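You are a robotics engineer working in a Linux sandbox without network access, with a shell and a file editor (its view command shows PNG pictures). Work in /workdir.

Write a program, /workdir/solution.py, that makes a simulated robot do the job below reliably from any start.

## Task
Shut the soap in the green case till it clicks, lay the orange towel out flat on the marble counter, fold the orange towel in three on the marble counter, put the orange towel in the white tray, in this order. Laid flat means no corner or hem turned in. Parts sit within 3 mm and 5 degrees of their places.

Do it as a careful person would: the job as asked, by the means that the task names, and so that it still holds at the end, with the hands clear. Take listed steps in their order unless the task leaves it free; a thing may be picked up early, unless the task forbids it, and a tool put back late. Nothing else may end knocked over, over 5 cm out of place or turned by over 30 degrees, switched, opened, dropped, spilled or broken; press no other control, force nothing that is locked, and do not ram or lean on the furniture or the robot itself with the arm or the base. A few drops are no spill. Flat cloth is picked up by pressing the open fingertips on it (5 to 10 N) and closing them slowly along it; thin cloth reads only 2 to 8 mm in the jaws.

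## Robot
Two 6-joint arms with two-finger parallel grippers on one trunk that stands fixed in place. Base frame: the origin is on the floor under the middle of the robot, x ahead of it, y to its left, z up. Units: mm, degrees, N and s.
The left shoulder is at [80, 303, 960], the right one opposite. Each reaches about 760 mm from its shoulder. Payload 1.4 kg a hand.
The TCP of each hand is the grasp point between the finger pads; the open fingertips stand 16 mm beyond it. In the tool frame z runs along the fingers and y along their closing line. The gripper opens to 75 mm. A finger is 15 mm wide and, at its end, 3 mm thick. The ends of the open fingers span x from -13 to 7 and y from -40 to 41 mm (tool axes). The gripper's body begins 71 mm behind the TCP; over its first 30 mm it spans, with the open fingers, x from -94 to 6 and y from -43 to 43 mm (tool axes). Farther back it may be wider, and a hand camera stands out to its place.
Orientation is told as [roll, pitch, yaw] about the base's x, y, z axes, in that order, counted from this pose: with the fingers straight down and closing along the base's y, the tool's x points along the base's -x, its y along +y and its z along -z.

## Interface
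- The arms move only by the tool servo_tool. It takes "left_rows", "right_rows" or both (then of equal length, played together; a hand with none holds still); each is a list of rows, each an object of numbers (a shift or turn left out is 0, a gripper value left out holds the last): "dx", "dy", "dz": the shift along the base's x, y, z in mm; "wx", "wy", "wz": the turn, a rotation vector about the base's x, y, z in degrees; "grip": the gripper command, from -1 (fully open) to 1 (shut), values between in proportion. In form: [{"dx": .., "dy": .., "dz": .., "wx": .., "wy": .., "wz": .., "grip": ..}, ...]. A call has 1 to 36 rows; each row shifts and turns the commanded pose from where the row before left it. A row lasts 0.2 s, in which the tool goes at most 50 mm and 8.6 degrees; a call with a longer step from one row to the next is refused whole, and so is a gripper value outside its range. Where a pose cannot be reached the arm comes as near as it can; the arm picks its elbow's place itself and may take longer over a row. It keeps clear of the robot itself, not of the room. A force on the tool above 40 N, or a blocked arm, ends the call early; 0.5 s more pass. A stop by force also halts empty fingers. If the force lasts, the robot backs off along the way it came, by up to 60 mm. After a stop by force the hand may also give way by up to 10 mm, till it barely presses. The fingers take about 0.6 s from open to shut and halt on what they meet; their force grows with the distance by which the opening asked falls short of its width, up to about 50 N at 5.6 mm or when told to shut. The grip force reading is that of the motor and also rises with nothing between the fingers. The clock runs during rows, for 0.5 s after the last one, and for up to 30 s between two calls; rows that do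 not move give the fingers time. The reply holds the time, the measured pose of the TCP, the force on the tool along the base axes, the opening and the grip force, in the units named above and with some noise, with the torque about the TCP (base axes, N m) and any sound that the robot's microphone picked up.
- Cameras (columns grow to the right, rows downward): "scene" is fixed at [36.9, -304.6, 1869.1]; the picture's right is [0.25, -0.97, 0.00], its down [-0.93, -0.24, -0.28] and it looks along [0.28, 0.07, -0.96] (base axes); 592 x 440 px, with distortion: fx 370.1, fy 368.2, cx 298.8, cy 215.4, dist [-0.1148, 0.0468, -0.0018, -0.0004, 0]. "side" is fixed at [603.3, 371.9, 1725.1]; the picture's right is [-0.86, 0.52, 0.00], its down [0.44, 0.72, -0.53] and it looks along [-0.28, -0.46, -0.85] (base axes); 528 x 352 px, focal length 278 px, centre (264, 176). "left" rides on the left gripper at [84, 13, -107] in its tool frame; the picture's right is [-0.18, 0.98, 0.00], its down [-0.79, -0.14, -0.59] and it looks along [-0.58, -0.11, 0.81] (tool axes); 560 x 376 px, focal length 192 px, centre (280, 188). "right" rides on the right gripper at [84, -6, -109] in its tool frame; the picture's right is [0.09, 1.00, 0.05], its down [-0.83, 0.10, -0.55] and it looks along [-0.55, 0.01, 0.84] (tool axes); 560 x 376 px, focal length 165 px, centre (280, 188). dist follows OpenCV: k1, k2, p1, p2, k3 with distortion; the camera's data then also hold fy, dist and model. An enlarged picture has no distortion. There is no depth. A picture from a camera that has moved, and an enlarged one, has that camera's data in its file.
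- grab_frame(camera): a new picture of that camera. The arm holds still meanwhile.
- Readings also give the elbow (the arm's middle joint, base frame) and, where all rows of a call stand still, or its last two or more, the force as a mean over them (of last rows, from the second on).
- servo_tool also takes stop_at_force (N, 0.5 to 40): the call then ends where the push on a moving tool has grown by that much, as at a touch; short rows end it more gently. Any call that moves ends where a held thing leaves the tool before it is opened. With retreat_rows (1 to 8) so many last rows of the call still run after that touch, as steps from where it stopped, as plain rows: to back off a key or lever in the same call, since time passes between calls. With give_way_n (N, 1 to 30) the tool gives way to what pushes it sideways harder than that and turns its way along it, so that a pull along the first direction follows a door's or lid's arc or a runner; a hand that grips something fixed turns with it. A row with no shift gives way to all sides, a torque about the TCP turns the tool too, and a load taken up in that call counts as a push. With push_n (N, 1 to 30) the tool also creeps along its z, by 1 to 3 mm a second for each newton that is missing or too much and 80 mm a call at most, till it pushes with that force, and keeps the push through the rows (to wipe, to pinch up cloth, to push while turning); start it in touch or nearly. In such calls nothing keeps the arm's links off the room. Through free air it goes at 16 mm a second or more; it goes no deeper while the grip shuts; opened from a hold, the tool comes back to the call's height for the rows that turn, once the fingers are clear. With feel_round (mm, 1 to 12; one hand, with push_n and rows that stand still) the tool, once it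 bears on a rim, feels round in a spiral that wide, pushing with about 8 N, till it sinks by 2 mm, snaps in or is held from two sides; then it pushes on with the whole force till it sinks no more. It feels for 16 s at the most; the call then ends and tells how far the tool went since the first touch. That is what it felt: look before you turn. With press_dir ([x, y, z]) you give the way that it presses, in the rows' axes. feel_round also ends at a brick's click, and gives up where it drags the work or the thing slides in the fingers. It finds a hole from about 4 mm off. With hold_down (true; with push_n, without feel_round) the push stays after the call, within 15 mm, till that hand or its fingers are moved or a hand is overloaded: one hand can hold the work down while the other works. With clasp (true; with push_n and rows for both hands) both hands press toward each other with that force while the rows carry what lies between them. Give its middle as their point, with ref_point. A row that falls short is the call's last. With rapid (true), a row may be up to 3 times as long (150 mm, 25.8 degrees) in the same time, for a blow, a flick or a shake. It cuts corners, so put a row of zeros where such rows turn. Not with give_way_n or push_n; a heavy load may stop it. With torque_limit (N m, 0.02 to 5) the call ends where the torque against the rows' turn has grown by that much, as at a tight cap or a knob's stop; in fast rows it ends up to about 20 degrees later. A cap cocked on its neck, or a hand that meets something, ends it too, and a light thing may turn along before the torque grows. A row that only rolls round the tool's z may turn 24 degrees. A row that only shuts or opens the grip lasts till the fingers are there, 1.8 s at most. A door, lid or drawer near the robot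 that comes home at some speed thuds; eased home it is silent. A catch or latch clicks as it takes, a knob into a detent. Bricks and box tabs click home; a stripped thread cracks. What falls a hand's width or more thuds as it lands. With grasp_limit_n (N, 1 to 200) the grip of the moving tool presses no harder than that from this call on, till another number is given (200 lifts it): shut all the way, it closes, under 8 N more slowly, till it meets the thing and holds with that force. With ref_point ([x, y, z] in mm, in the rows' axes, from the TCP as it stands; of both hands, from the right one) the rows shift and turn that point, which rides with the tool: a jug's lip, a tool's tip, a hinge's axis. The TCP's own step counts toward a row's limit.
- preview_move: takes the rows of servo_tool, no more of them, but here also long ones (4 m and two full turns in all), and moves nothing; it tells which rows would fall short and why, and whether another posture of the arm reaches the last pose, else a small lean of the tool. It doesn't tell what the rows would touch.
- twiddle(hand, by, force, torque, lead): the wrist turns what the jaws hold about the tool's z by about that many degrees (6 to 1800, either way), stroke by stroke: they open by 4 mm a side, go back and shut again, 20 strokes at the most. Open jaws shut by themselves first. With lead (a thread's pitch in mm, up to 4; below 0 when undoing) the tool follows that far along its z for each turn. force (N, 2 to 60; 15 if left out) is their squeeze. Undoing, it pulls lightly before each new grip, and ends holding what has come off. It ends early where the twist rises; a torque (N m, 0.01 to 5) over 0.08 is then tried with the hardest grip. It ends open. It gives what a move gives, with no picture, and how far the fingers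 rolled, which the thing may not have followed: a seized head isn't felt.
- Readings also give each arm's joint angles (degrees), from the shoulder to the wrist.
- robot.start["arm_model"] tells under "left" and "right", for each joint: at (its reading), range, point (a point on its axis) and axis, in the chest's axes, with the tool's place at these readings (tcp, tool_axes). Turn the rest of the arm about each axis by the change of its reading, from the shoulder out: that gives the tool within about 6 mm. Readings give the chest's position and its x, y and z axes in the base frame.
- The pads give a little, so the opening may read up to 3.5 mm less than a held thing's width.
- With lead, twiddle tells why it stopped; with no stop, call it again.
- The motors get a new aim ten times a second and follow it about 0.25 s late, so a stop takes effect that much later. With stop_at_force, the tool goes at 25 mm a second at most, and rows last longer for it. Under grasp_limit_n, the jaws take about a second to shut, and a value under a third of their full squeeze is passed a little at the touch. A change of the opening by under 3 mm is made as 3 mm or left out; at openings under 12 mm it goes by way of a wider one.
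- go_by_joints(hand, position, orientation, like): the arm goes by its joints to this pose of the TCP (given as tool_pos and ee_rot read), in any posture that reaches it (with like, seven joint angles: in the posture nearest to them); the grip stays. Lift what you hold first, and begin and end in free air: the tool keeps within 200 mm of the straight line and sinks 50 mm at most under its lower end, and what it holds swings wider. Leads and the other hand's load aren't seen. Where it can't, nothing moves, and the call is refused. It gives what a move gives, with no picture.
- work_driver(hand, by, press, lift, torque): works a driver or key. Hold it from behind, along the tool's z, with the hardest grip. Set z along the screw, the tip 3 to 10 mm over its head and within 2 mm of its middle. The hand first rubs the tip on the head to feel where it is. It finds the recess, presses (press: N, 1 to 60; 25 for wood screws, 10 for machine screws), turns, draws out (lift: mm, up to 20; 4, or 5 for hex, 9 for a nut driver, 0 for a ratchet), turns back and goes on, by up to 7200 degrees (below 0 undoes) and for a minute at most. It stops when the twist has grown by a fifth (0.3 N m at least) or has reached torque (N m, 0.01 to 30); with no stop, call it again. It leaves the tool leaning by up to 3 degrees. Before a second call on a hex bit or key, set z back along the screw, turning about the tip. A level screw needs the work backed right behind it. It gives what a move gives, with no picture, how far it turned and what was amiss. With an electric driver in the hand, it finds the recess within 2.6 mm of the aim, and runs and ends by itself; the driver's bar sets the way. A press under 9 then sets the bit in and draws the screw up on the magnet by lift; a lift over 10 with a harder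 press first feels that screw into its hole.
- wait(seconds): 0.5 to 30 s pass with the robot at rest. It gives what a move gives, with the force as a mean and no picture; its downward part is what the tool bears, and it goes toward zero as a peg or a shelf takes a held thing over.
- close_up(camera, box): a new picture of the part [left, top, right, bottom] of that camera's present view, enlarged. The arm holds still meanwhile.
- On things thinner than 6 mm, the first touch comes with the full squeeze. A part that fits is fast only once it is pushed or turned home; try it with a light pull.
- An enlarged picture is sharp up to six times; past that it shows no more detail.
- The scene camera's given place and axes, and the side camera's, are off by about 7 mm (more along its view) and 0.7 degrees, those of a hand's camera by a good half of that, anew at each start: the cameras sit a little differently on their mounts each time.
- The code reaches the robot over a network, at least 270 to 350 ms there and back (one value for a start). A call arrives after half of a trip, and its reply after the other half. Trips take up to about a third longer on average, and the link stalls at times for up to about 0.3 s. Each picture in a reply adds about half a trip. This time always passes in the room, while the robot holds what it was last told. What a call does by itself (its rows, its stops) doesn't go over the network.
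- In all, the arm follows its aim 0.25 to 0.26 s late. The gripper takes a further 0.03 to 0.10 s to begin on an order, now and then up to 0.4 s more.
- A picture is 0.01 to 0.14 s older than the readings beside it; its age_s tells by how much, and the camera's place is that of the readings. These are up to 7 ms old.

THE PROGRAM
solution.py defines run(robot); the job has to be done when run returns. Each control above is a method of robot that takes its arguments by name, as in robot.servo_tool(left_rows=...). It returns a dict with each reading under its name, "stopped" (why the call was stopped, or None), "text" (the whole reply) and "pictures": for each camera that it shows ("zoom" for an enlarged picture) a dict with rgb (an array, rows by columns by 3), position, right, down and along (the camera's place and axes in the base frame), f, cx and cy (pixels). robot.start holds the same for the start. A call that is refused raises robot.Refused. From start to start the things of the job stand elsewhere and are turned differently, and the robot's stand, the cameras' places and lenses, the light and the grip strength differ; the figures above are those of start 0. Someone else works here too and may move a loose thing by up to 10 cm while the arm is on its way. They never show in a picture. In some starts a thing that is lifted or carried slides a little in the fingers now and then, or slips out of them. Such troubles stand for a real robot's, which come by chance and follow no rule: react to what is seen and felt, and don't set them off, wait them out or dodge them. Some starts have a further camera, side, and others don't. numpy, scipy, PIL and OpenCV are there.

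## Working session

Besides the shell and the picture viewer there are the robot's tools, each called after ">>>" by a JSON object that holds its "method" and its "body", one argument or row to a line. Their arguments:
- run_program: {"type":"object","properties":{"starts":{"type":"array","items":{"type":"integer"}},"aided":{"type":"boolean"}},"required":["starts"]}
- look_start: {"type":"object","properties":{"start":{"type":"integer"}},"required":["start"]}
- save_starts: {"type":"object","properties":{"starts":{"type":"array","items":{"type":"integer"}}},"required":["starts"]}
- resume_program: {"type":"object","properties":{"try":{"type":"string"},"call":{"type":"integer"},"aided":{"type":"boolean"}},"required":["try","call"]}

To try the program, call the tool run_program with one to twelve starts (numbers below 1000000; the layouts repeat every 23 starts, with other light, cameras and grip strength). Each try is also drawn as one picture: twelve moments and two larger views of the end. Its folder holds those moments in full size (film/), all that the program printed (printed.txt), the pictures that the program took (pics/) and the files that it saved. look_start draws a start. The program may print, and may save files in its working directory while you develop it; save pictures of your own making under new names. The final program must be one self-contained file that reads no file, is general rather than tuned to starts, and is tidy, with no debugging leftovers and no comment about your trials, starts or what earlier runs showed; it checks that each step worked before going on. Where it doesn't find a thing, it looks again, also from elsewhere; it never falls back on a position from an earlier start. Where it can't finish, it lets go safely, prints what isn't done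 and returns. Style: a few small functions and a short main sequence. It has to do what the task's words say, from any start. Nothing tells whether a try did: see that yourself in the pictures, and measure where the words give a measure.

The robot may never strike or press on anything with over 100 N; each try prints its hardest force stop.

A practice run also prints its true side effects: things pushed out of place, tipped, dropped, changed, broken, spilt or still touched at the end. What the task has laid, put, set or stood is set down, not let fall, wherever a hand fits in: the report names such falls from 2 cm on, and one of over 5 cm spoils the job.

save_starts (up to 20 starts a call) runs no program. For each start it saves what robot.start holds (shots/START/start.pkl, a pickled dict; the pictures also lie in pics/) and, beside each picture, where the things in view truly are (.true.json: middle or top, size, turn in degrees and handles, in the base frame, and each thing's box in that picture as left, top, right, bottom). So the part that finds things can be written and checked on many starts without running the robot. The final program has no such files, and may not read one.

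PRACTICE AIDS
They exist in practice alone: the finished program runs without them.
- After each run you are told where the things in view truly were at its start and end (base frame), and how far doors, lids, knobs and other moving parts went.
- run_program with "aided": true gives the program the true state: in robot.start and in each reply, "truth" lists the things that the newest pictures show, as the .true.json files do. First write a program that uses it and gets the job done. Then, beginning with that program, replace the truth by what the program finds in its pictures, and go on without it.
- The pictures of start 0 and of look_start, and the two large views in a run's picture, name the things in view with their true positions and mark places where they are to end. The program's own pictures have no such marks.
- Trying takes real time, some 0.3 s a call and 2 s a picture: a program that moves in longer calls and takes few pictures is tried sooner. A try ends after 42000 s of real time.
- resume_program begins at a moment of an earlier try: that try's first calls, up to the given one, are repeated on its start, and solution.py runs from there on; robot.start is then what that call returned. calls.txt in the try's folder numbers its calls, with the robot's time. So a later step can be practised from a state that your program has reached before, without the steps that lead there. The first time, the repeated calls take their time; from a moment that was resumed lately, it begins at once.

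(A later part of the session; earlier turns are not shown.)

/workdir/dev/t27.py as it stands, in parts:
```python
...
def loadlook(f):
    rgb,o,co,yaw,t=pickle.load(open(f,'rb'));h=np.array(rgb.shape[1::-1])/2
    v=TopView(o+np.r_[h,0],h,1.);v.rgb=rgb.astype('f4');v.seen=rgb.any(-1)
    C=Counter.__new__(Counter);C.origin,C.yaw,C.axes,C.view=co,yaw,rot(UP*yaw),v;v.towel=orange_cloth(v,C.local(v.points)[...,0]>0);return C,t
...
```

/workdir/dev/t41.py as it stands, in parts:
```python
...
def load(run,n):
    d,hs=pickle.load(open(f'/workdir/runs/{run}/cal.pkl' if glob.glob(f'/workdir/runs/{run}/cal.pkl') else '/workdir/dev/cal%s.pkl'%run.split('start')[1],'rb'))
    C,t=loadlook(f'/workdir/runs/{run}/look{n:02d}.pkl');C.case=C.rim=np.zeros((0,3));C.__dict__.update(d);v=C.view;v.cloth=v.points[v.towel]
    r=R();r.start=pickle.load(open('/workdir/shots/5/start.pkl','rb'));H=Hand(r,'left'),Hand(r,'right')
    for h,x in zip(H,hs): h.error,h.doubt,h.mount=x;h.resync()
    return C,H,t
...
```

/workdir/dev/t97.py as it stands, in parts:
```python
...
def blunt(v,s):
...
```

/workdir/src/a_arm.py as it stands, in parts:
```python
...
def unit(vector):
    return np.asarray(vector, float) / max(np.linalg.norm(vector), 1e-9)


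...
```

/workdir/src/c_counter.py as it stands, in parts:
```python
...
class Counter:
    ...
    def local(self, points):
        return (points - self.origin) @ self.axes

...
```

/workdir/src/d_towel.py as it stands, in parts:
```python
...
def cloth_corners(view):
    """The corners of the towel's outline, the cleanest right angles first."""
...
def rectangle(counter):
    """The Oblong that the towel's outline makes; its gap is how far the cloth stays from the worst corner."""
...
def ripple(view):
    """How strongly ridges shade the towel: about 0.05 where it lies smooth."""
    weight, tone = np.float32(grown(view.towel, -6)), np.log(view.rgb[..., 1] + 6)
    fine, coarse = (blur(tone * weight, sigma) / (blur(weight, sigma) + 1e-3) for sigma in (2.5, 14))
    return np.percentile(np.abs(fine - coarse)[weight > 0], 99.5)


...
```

```bash
cd /workdir; cat src/e_fold.py; cat dev/t97.py; cat dev/t87.py; cat dev/harness.py; cat dev/hooks.py
```

```text
from d_towel import *


# ---------------------------------------------------------------- folding, and the tray

TRAY = np.array([305.0, 205.0, 25.0])
SHARES = np.arange(1, 21) / 20
LOW_ARCH = np.column_stack([SHARES, 0.325 * np.sin(np.pi * SHARES)])      # way and height, as shares of its span
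ROUND_ARCH = np.column_stack([np.sin(np.pi / 2 * SHARES)**2, 0.5 * np.sin(np.pi * SHARES)])


def plan_turn(counter, hands, start, goal, way):
    """The hand that can best turn the cloth over this way from start to goal, and its axes at start; or None."""
    options = []
    for hand, skew in product(hands, (0, -15, 15, -30, 30)):
        yaw = counter.yaw + wrapped(heading(way) + 90 - counter.yaw, 180) + skew
        lean = least_lean(hand, start, yaw)
        if lean < np.inf:
            axes = tool_axes(yaw, lean)
            last = rot(np.cross(UP, way) * 55) @ axes
            cramp = max(15 - min(hand.room(goal + step * (way + UP), last) for step in (0, 40)), 0)
            options.append((lean + abs(skew) + cramp + np.linalg.norm(goal - hand.root) / 10, (hand, axes)))
    return min(options, key=lambda option: option[0], default=(0, None))[1]


def turn_over(counter, hands, spot, goal, arch):
    """Pinches the cloth between a spot and the hem behind it, and lays that spot face down at goal."""
    way, tips = toward(heading(goal - spot)), spot + arch @ [goal - spot, np.linalg.norm(goal - spot) * UP]
    plan = plan_turn(counter, hands, spot - 22 * way, goal, way)
    if not plan:
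        return False
    hand, axes = plan
    poise(counter, hand, spot - 22 * way, hand.leaning(spot - 22 * way + 60 * UP, axes), 46)
    press(hand, spot - 22 * way, axes)
    rows = hand.line(hand.goal[0] + 22 * way, speed=20)
    hand.play([row | grip_row(width) for row, width in zip(rows, np.linspace(40, 0, len(rows)))] + [grip_row(0)])
    DBG("shut", hand)
    if hand.width() > 2.4:
        hand.play(hand.through([hand.joints(tip, hand.leaning(tip, rot(np.cross(UP, way) * 55 * share) @ axes))
                                for tip, share in zip(tips, SHARES)]))
    carried = np.linalg.norm(hand.goal[0] - goal) < 30
    hand.play([grip_row(36)] + hand.reach(hand.goal[0] + 40 * way * carried + 40 * UP, speed=100))
    carry([hand], [hand.goal[0] + 50 * UP])
    return carried


def has_thirds(shape, thirds, leeway=1.0):
    """Whether the towel's outline is a neat oblong of so many thirds of its length."""
    misfit = max(abs(shape.deep - WIDTH - 10), abs(shape.wide - thirds * LENGTH / 3 - 3))
    return max(shape.gap / 16, misfit / 25) < leeway


def near_corner(shape, turn):
    """The near corner of an Oblong from which it stretches the way of this turn; that way; and the way along it."""
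    way, away = toward(shape.yaw + turn), toward(shape.yaw)
    return shape.middle - shape.wide / 2 * way - shape.deep / 2 * away, way, away


def is_pleated(view, corner, way, away):
    """Whether an edge runs beside the fold that begins at this corner, where the flap has doubled back on itself."""
    places = corner + np.moveaxis(np.mgrid[45:130:2, 22:88], 0, -1) @ [away, way]
    tones = sample(blur(np.log(view.rgb[..., 1] + 6), 1.2), view.pixel(places))
    DBG("say", "  pleat %.3f" % np.median(np.abs(np.gradient(tones, axis=1)).max(1)))
    return np.median(np.abs(np.gradient(tones, axis=1)).max(1)) > 0.037


def fold_flap(counter, hands, turn, thirds, bare, height):
    """Folds one end of the towel in, corner by corner, till so many thirds are left; tells whether they are.

    The flap goes the way of this turn from the counter's depth, and leaves so much of the towel bare."""
    started = False
    for _ in range(5):
        view, shape = counter.view, rectangle(counter)
        DBG("look", counter)
        if has_thirds(shape, thirds):
            return not is_pleated(view, *near_corner(shape, turn))
        if has_thirds(shape, thirds + 1):
            corner, way, away = near_corner(shape, turn)
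            started = turn_over(counter, hands, corner + 40 * way + max(15, 8 - counter.local(corner)[0]) * away,
                                corner + (shape.wide - bare - 50) * way + 5 * away + height * UP, LOW_ARCH)
        elif started:
            near, far = farthest(view, way - away), farthest(view, way + away)
            way, away = toward(heading(far - near) + turn), unit(far - near)
            loose = towel_end(view, farthest(view, -way))
            turn_over(counter, hands, loose.place + 42 * toward(loose.inward),
                      far - (bare + 31) * way - 34 * away + height * UP, ROUND_ARCH)
        else:
            break
        counter.look()
    return False


def fold_in_three(counter, hands):
    return fold_flap(counter, hands, -90, 2, LENGTH / 3 + 17, 35) and fold_flap(counter, hands, 90, 1, 4, 45)


def find_tray(counter):
    """The middle of the tray's floor and the heading of its long side: a plain white oblong with a sharp rim."""
    for view in counter.views(counter.at(190, counter.end + 270, TRAY[2]), 330, 2.5):
        bright, red, yellow = shades(view.rgb, counter.behind_edge(view))
        warm = red + yellow
        veined = blur(np.abs(blur(warm, 0.8) - blur(warm, 3.2)), 1.6)
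        white = (view.seen & (bright > -0.4) & (warm > -0.25)) * np.clip(0.5 - 10 * warm, 0, 1)
        plain = np.where(view.under_towel(counter.view), 0.6, white / (1 + (veined / 0.008)**2))
        score, middle, yaw = find_oblong(view, plain, TRAY, counter.yaw + np.arange(-30, 31, 1.5))
        DBG("say", "tray", counter.local(middle), yaw, round(score, 3))
        if score > 0.011:
            middle = view.lowered(middle, counter.origin[2] + TRAY[2])
            corners = middle + TRAY / 2 * [[1, 1, 0], [1, -1, 0], [-1, -1, 0], [-1, 1, 0]] @ rot(-UP * yaw)
            counter.rim = counter.local(np.linspace(corners, np.roll(corners, 1, 0), 30).reshape(-1, 3))
            return middle - (TRAY[2] - 4) * UP, yaw
    raise Failed("the tray is not in sight")


def plan_stack(hands, shape, goal, goal_yaw):
    """The best Pinch across the near end of the folded towel for laying it at goal, or None."""
    tip, options = shape.middle + (63 - shape.deep / 2) * toward(shape.yaw) + 6 * UP, []
    for hand, across, flip, lean in product(hands, (90, -90, 75, -75), (0, 180), range(0, 31, 5)):
        yaw, turn, end = shape.yaw + across, goal_yaw + flip - shape.yaw, goal - 50 * toward(goal_yaw + flip)
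        last = tool_axes(yaw + turn, lean)
        leaned = hand.leaning(end, last)
        tilt = np.linalg.norm(rotvec(leaned @ last.T))
        slack = min(hand.slack(tip - 15 * UP, tool_axes(yaw, lean)), hand.slack(end, leaned))
        if tilt < min(35 - lean, 12) and slack > 1:
            options.append(Pinch(lean + 2 * tilt + flip / 10 - 1.5 * abs(across), hand, None, tip, yaw, lean, 70, turn))
    return min(options, key=lambda option: option.flaw, default=None)


def move_stack(counter, plan, shape, goal):
    """Lifts the folded towel by one end and lays it down at goal from its other end on.

    A step back spreads the short end, and the fingers stroke their pinch out as they open."""
    hand, away = plan.hand, toward(shape.yaw + plan.turn)
    first, last = (tool_axes(plan.yaw + turn, plan.lean) for turn in (0, plan.turn))
    if pinch(counter, plan) and hand.width() > 7:
        rows = hand.reach(plan.tip + 50 * toward(shape.yaw) + 110 * UP, first, 150)
        rows += hand.reach(plan.tip + 90 * toward(shape.yaw) + 265 * UP, first, 150)
        rows += hand.reach(goal + 20 * away + 265 * UP, last, 150)
        for along, height in ((110, 195), (82, 145), (-24, 60), (18, 14), (-52, 8), (-52, -8)):
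            rows += hand.reach(goal + along * away + height * UP, last, 100 if height > 50 else 60)
        if hand.play(rows):
            rows = hand.line(hand.goal[0] - 25 * away + 6 * UP, rot(np.cross(away, UP) * 12) @ last, speed=15)
            hand.play([row | grip_row(width) for row, width in zip(rows, np.linspace(14, 72, len(rows)))])
    hand.play([grip_row(72)] + hand.rise(hand.goal[0][2] + 90))


def put_in_tray(counter, hands):
    """Lays the folded towel in the tray, and by its other end again if need be; tells whether it lies there neatly.

    Where neither hand reaches both it and the tray, it is first laid where the other hand can take over."""
    ends = [counter.yaw]
    for attempt in range(8):
        shape, (goal, yaw) = rectangle(counter), find_tray(counter)
        DBG("look", counter)
        inside = np.all(np.abs((counter.view.cloth - goal) @ rot(UP * yaw)) < TRAY / 2)
        if inside and has_thirds(shape, 1, min(0.72 + 0.12 * attempt, 1.2)):
            return True
        middle = counter.view.lowered(shape.middle, LEVEL + 15) - 15 * UP
        shapes = [shape._replace(middle=middle, yaw=end + wrapped(shape.yaw - end, 180)) for end in ends]
        goals = (goal, yaw), (counter.at(130, counter.end - 80), counter.yaw)
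        moves = [(plan_stack(hands, end, *place), end, place[0]) for place, end in product(goals, shapes)]
        move = next((move for move in moves if move[0]), None)
        if not (move and has_thirds(shape, 1, 2.2)):
            break
        move_stack(counter, *move)
        ends = move[1].yaw + move[0].turn + np.array([180, 0])
        counter.look()
    return False


from t41 import *
def blunt(v,s):
    L=(v.place(outline(v.towel))-s.middle)@rot(UP*s.yaw);out=[]
    for a,b in product((1,-1),(1,-1)):
        P=(L*[a,b,1])[:,:2];tip=P[P.sum(1).argmax()];d=tip-P;lines=[]
        for k in(0,1):
            m=(d[:,k]>25)&(d[:,k]<85)&(np.abs(d[:,1-k])<d[:,k]);lines.append(np.polyfit(d[m,k],d[m,1-k],1))
        x=np.linalg.solve([[-lines[0][0],1],[1,-lines[1][0]]],[lines[0][1],lines[1][1]])
        w=lambda p:s.middle+rot(UP*s.yaw)@np.r_[p*[a,b],0]
        out.append((-x.sum()/2**.5,((s.deep+s.wide)/2-tip.sum())/2**.5,w(tip),np.degrees(np.arctan(-lines[0][0])+np.arctan(-lines[1][0]))))
    return out
if __name__=='__main__':
  rows=[]
  for f in sorted(glob.glob('/workdir/runs/0[2-9]*/look*.pkl')):
    t=pickle.load(open(f,'rb'))[4]
    if not t or t['lies_open']<.9: continue
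    C,t=loadlook(f);v=C.view;v.cloth=v.points[v.towel];s=rectangle(C)
    if s.gap>22: continue
    oc=np.array(t['own_corners']);B=blunt(v,s);cs=cloth_corners(v)
    D=np.array([oc[np.linalg.norm((oc-b[2])[:,:2],axis=1).argmin()]-b[2] for b in B]);inn=np.array([unit(s.middle-b[2]) for b in B])
    for i,b in enumerate(B):
        c=[c for c in cs if np.linalg.norm(c.place-b[2])<20];px=v.pixel(b[2]).astype(int)
        rows.append((f,b[0],b[1],b[3],c[0].angle if c else 140,np.linalg.norm((D[i]-np.median(D,0))[:2])*np.sign((D[i]-np.median(D,0))@inn[i]),D[i][2]-np.median(D[:,2]),cv2.getRectSubPix(v.rgb.astype('u1'),(90,90),tuple(map(float,v.pixel(b[2]+15*inn[i]))))))
  pickle.dump(rows,open('/tmp/c.pkl','wb'));A=np.array([r[1:7] for r in rows]);print(len(A))
  for n,k,bins in(('blunt',0,[-9,1,2,3,4,5,6,8,10,40]),('gap',1,[-30,0,4,6,8,10,12,15,30]),('angle',3,[60,90,95,100,104,108,112,120,180])):
    print(n,*['<%g:%d/%d'%(b,((A[:,k]>=a)&(A[:,k]<b)&(A[:,4]>12)).sum(),((A[:,k]>=a)&(A[:,k]<b)).sum()) for a,b in zip(bins,bins[1:])])
  sel=sorted([r for r in rows if r[2]<12 and (r[1]>3.5 or r[5]>12)],key=lambda r:r[1]);sel=sel[::len(sel)//48+1];ims=[]
  for r in sel: im=cv2.resize(r[7],None,fx=1.2,fy=1.2);cv2.putText(im,'%.0f %.0f a%.0f'%(r[1],r[5],r[4]),(2,12),0,.42,(0,0,255),1);ims.append(im)
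  ims+=[ims[0]*0]*(-len(ims)%12);cv2.imwrite('/workdir/v/a.png',np.vstack([np.hstack(ims[i:i+12]) for i in range(0,len(ims),12)])[...,::-1])
from t41 import *
import re,d_towel
from t64 import steps
def get(r,n):
    fs=sorted(glob.glob(f'/workdir/runs/{r}/look*.pkl'),key=lambda f:int(re.findall(r'\d+',f)[-1]))
    return load(r,int(re.findall(r'\d+',fs[n-1])[-1]))
if __name__=='__main__':
 for r,o in steps('05[349]*'):
  for n,(p,x) in enumerate(zip(o,o[1:]),2):
    if p[0][-1]=='x' and x[0]=='D':
        C,H,t=get(r,n);cs=cloth_corners(C.view);ends=towel_ends(C.view);print(r.replace('_start',':'),n,'gain %.2f'%(x[1]/p[1]),end=' ')
        for k,e in enumerate(ends):
            c=next((c for c in cs if np.linalg.norm(c.place-e.place)<60),None);print('|','LR'[k],'nocorner' if c is None else '',end='');c=c or e
            for d in cs:
                L=np.linalg.norm(d.place-c.place)
                if d.flaw<1.2 and 300<L<425:
                    pr=(c,d) if k==0 else (d,c);h=hidden_hem(C.view,c.place,d.place);inw=45 if lies_behind(*pr) else 135
                    pl=[plan_pinch(C,hand,q,wrapped(C.yaw-s*inw-q.inward),C.at(100,C.middle+s*165)) for hand,q,s in zip(H,pr,(1,-1))]
                    print(' %d h%d'%(L,100*h),[p and int(p.flaw) for p in pl],end='')
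        print()
import sys; sys.path[:0]=['/workdir/dev','/workdir/src']
from g_main import *
from hooks import wrap,S
import pickle,dbg
def setup(robot):
    H=Hand(robot,'left'),Hand(robot,'right')
    if robot.start['time_s']>5:
        d,hs=pickle.load(open('/workdir/dev/cal%d.pkl'%dbg.startno(),'rb'));C=Counter.__new__(Counter);C.__dict__.update(d,robot=robot,hands=H)
        for h,x in zip(H,hs): h.error,h.doubt,h.mount=x;h.resync()
        C.look();S['C']=C;H[0].post=H[1].post=C.find_post()
        return C,H
    C=S['C']=Counter(robot,H)
    for h in H: calibrate(C,h)
    pickle.dump(({k:v for k,v in C.__dict__.items() if k not in('robot','hands','view')},[(h.error,h.doubt,h.mount) for h in H]),open('cal.pkl','wb'))
    print('room',C.end.round(),C.middle.round(),C.far.round(),'robot',C.local(np.zeros(3)))
    return C,H
@wrap
def run(robot):
    C,H=setup(robot)
    try: shut_soap(C,H);S['say']='click %ds'%max(h.reply['time_s'] for h in H)
    except Failed as e: S['say']=str(e)
    stow_towel(C,H);S['say']+=' done %ds'%max(h.reply['time_s'] for h in H)
import numpy as np,pickle,sys,traceback
import dbg
S={'n':0}
def DBG(what,*a):
    if what=='variant': return dbg.startno()%2
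    if what=='press':
        h,tip=a;p,R=h.pose();print('  pinch',h.side,'at',S['C'].local(tip)[:2].round(),'yaw',round((h.yaw()+180)%360-180),'lean',round(np.degrees(np.arccos(-h.goal[1][2,2]*.99999))),'err',p-tip,h.reply[h.side+'_contact_force'][2],end=' ')
        if S.get('oc') is not None: d=np.linalg.norm((S['oc']-tip)[:,:2],axis=1);print('c%d %.0f'%(d.argmin(),d.min()),end=' ')
    if what=='where':
        t=dbg.things(S['robot'].grab_frame(camera='scene')).get('orange towel');C=S['C']
        print('   tip',C.local(a[0].pose()[0]).astype(int),*(C.local(np.array(t['own_corners'])).astype(int) if t else []))
    if what=='say': print(*a)
    if what=='stopped' and len(a)>1: open('short.txt','a').write(a[0]['text']+repr(a[1])+'\n')
    if what=='stopped': print('stopped:',(a[0]['stopped'] or '')[:75],[l for l in a[0]['text'].split('\n') if 'out of reach' in l])
    if what=='shut': print('w',a[0].width())
    if what=='snap': print();dbg.snap(S['robot'],*a)
    if what=='look':
        C,cs=a[:2];S['C']=C;v=C.view;t=dbg.things(S['robot'].grab_frame(camera='scene')).get('orange towel');S['n']+=1
        dbg.draw(v,'look %s'%(t and t['lies_open']),cs,*a[2:]);S['oc']=t and np.array(t['own_corners'])
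        print('LOOK d%d'%dbg._n[0],v.towel.sum(),*([t['lies_open'],t['top_z'],C.local(S['oc']).astype(int).tolist()] if t else []))
        S.setdefault('open',[]).append(t and t['lies_open']);S['t']=t
        pickle.dump((v.rgb.astype('u1'),v.origin,C.origin,C.yaw,t),open('look%02d.pkl'%S['n'],'wb'))
def wrap(fn):
    def run(robot):
        S['robot']=robot;out=sys.stdout;sys.stdout=open('log.txt','w',buffering=1);msg=''
        if robot.start['time_s']>1:
            st=dict(robot.wait(seconds=.5));st['pictures']={c:robot.grab_frame(camera=c)['pictures'][c] for c in ('scene','left','right','side')};robot.start=st
        try: fn(robot)
        except Exception as e: traceback.print_exc(file=sys.stdout);msg=repr(e)
        sys.stdout=out;print(S.get('open'),S.get('say',''),msg)
    return run
_DBG=DBG
def DBG(what,*a):
    if what=='fit':
        import cv2
        cam,guess,cover,ch,px,edges,seen,scale,share=a;im=cam['rgb'].copy();n={22:'soap',18:'case',20:'lid'}[guess.shape.size[2]]
        for p,s,e in zip(px,seen,edges): cv2.circle(im,tuple((p*16).astype(int)),8,(255,255,0) if s and np.linalg.norm(p-e)<1.2*scale else (255,0,0),-1,cv2.LINE_AA,4)
        S['fit']=im;S['edges']=edges[seen&(np.linalg.norm(px-edges,axis=1)<2*scale)];S['scale']=scale;S['ch']=ch;S['share']=share
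        if 'robot' in S:
            print(' ',n,'%.0f %.0f %d%% t%d %d'%(*ch[:3],np.hypot(*ch[3:5]),100*share),end=';');dbg._n[0]+=1;cv2.imwrite('d%02d.png'%dbg._n[0],im[...,::-1])
            pickle.dump((cam,guess.shape.size,guess.foot,guess.axes,cover and (cover.shape.size,cover.foot,cover.axes)),open('ref%02d.pkl'%dbg._n[0],'wb'))
        return
    if what=='parts':
        C,v,parts,board=a;S['C']=C;T=dbg.things(S['robot'].grab_frame(camera='scene'));S['n']+=1
        import cv2;from f_soap import surface
        pickle.dump((v.rgb.astype('u1'),v.origin,C.origin,C.yaw,T),open('parts%02d.pkl'%S['n'],'wb'))
        import copy;v=copy.copy(v);v.rgb=v.rgb.copy()
        for p in filter(None,[board,*parts.values()]): cv2.polylines(v.rgb,[cv2.convexHull(v.pixel(p.foot+surface(p.shape)@p.axes.T).round().astype('i4'))],True,{22:(255,0,0),18:(0,0,255),20:(255,0,255),6:(0,0,0)}[p.shape.size[2]],1)
        dbg.draw(v,'parts');return
    if what=='inspect':
        import cv2;from a_arm import rotvec
        h,p,q,sh=a;print('  i',{22:'soap',18:'case',20:'lid'}.get(p.shape.size[2]),(q.foot-p.foot)[:2].round(),round(sh,2),end=' ');dbg._n[0]+=1;cv2.imwrite('d%02d.png'%dbg._n[0],S['fit'][...,::-1])
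        pickle.dump((S['cam'],h.pose(),p.shape.size,p.foot,p.axes),open('fit%02d.pkl'%dbg._n[0],'wb'));return
    if what=='joints':
        from a_arm import arm_joints,rotvec
        h=a[0];q=arm_joints(*h.reading());p,R=h.forward(q);W=np.r_[h.reply[h.side+'_contact_force'],h.reply[h.side+'_torque']]
        tau=np.array([np.r_[(h.forward(q+d)[0]-p)*.0573,rotvec(h.forward(q+d)[1]@R.T)]@W for d in np.eye(6)]);print('  dq',q-arm_joints(*h.sent),'tau',tau);return
    if what=='path': return S.get('path',a[0])
    if what=='rounds': return S.get('rounds',3)
    if what=='look':
        from d_towel import cloth_corners,rectangle,ripple
        C=S['C']=a[0];v=C.view
        if S.get('v') is v: return
        S['v']=v;r=S['robot'].grab_frame(camera='scene');t=dbg.things(r).get('orange towel');S['n']+=1
        dbg.draw(v,'%s'%(t and t['lies_open']),cloth_corners(v));S['oc']=t and np.array(t['own_corners']);s=rectangle(C)
        print('\nLOOK d%d'%dbg._n[0],'%ds %.2f %dx%d g%d r%.2f'%(max(h.reply['time_s'] for h in C.hands),len(v.cloth)/93600,*s[2:],ripple(v)),*([t['lies_open'],C.local(S['oc']).astype(int).tolist()] if t else []))
        S.setdefault('open',[]).append(round(len(v.cloth)/93600,2))
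        pickle.dump((v.rgb.astype('u1'),v.origin,C.origin,C.yaw,t),open('look%02d.pkl'%S['n'],'wb'));return
    if what=='true' and a[1]=='slid' and S.get('v'): return print('slid',a[0].pose()[0]-a[0].goal[0])
    if what=='tries': return S.get('tries',30)
    if what=='sight': print(*a,file=open('sight.txt','a'));return len(a)==1 and print('ns',end=' ')
    if what=='near':
        import cv2;from f_soap import placed,raised,CASE
        h,p=a;tip,ax=h.pose();c=raised(p,-13);cam=h.picture((placed(c)-tip)@ax,30);dbg._n[0]+=1;cv2.imwrite('d%02d.png'%dbg._n[0],cam['rgb'][...,::-1])
        pickle.dump((cam,h.pose(),c.shape.size,c.foot,c.axes),open('near%02d.pkl'%dbg._n[0],'wb'));return
    if what=='offset': return a[0]._replace(foot=a[0].foot+a[0].axes@S.get('offset',[0,0,0])) if a[1].size[2]==20 else a[0]
    if what=='true':
        from a_arm import rot,UP,wrapped
        h=a[0];r=S['robot'].grab_frame(camera=h.side);T=dbg.things(r);c=T.get('green soap case') or S.get('case');S['case']=c
        print('  ',a[1],dbg.extra(h.reply) or '',end=' ');sg=1 if not c or rot(UP*(c['yaw']+90))[:,0]@h.goal[1][:,0]<0 else np.array([-1,-1,1])
        for n in('soap case lid','small soap cake'):
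            t=T.get(n)
            if t and c and np.linalg.norm(np.subtract(t['centre'],c['centre'])[:2])<40: print(n[-4:],np.subtract(t['centre'],c['centre'])@rot(UP*(c['yaw']+90))*sg,wrapped(t['yaw']-c['yaw'],180),t['tilt'],end=' ');break
        print(*(['case',c and (c['centre'],c['yaw'],c['tilt'])] if a[1] in('slid','pushed','squeezed') else []),*([T['soap case lid']['centre'],T['soap case lid']['yaw']] if a[1]=='slid' and 'soap case lid' in T else []));return
    return _DBG(what,*a)
```

```bash
cd /workdir/dev; cat > t98.py <<'E'
from t97 import *
import re
rows=[]
for f in sorted(glob.glob('/workdir/runs/0[5-9]*/look*.pkl')):
    t=pickle.load(open(f,'rb'))[4]
    if not t or t['lies_open']<.89: continue
    C,t=loadlook(f);v=C.view;v.cloth=v.points[v.towel];s=rectangle(C)
    if s.gap>14: continue
    oc=np.array(t['own_corners']);B=blunt(v,s);cs=cloth_corners(v)
    D=np.array([oc[np.linalg.norm((oc-b[2])[:,:2],axis=1).argmin()]-b[2] for b in B]);inn=np.array([unit(s.middle-b[2]) for b in B])
    tuck=max(np.linalg.norm((D[i]-np.median(D,0))[:2])*np.sign((D[i]-np.median(D,0))@inn[i]) for i in range(4))
    ang=max([c.angle for c in cs[:4]]) if len(cs)>=4 else 140
    rows.append((f,t['lies_open'],len(v.cloth)/93600,s.gap,ripple(v),max(b[0] for b in B),ang,tuck,C.local(v.cloth)[:,0].min(),max(c.flaw for c in cs[:4]) if cs else 9,{k:t[k] for k in t if k not in('own_corners','box','centre','size')}))
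pickle.dump(rows,open('/tmp/flat.pkl','wb'))
print(len(rows),rows[0][-1])
for r in rows:
    if '/08' in r[0] : print(r[0][14:].replace('_start',':').replace('/look',' ')[:-4],'open %.2f sh %.3f gap %.0f rip %.2f blunt %.1f ang %.0f tuck %.0f near %.0f flaw %.1f'%r[1:10])
E
python t98.py
```

```text
73 {'name': 'orange towel', 'corners': [[318.0, 46.0, 769.0], [287.0, -341.0, 766.0], [529.0, -363.0, 770.0], [561.0, 14.0, 770.0]], 'top_z': 792.0, 'lies_open': 0.91}
082:127 01 open 0.98 sh 1.024 gap 8 rip 0.07 blunt 2.2 ang 96 tuck -1 near -19 flaw 0.7
083:127 01 open 0.89 sh 0.908 gap 7 rip 0.07 blunt 1.4 ang 90 tuck 17 near 3 flaw 1.3
084:127 01 open 0.99 sh 1.027 gap 6 rip 0.11 blunt 2.1 ang 95 tuck -1 near -7 flaw 0.7
085:132 20 open 0.96 sh 0.983 gap 6 rip 0.05 blunt 4.3 ang 103 tuck 3 near -21 flaw 1.2
085:132 21 open 0.99 sh 1.037 gap 4 rip 0.04 blunt 4.9 ang 103 tuck 5 near -21 flaw 1.2
085:132 22 open 0.98 sh 1.033 gap 5 rip 0.05 blunt 4.2 ang 102 tuck 4 near -19 flaw 1.1
085:133 10 open 0.99 sh 1.000 gap 12 rip 0.05 blunt 8.5 ang 106 tuck 12 near -10 flaw 1.4
085:133 11 open 0.98 sh 0.994 gap 12 rip 0.05 blunt 8.7 ang 107 tuck 13 near -10 flaw 1.5
085:133 12 open 0.96 sh 0.979 gap 10 rip 0.06 blunt 8.3 ang 108 tuck 12 near -8 flaw 1.6
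085:133 13 open 0.98 sh 0.992 gap 12 rip 0.05 blunt 8.8 ang 107 tuck 12 near -8 flaw 1.5
085:133 19 open 0.94 sh 0.964 gap 6 rip 0.11 blunt 1.2 ang 94 tuck -2 near -21 flaw 1.0
085:133 20 open 1.00 sh 1.016 gap 3 rip 0.06 blunt 1.3 ang 94 tuck -5 near -17 flaw 0.7
085:133 21 open 0.99 sh 1.019 gap 3 rip 0.05 blunt 1.9 ang 92 tuck -5 near -12 flaw 0.6
085:133 29 open 0.96 sh 0.983 gap 10 rip 0.09 blunt 2.4 ang 106 tuck -5 near -21 flaw 1.7
085:133 30 open 1.00 sh 1.019 gap 4 rip 0.05 blunt 1.5 ang 94 tuck -4 near -21 flaw 0.8
085:133 31 open 1.00 sh 1.029 gap 3 rip 0.05 blunt 1.4 ang 91 tuck -4 near -11 flaw 0.6
085:134 09 open 0.98 sh 1.015 gap 2 rip 0.08 blunt 2.1 ang 92 tuck -1 near -15 flaw 0.6
085:134 10 open 0.99 sh 1.022 gap 2 rip 0.05 blunt 2.1 ang 93 tuck -1 near -10 flaw 0.6
085:135 11 open 0.93 sh 0.978 gap 6 rip 0.11 blunt 2.2 ang 93 tuck 5 near -14 flaw 1.0
085:136 08 open 0.90 sh 0.937 gap 10 rip 0.07 blunt 4.5 ang 98 tuck 23 near 24 flaw 0.9
085:136 09 open 0.98 sh 1.027 gap 9 rip 0.06 blunt 4.9 ang 98 tuck 15 near -20 flaw 4.0
085:137 35 open 0.92 sh 0.951 gap 8 rip 0.11 blunt 1.0 ang 96 tuck 1 near -21 flaw 0.9
085:137 36 open 0.93 sh 0.967 gap 6 rip 0.14 blunt 2.1 ang 94 tuck 0 near -21 flaw 0.9
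085:137 37 open 0.93 sh 0.968 gap 6 rip 0.14 blunt 2.7 ang 95 tuck 0 near -21 flaw 0.8
```

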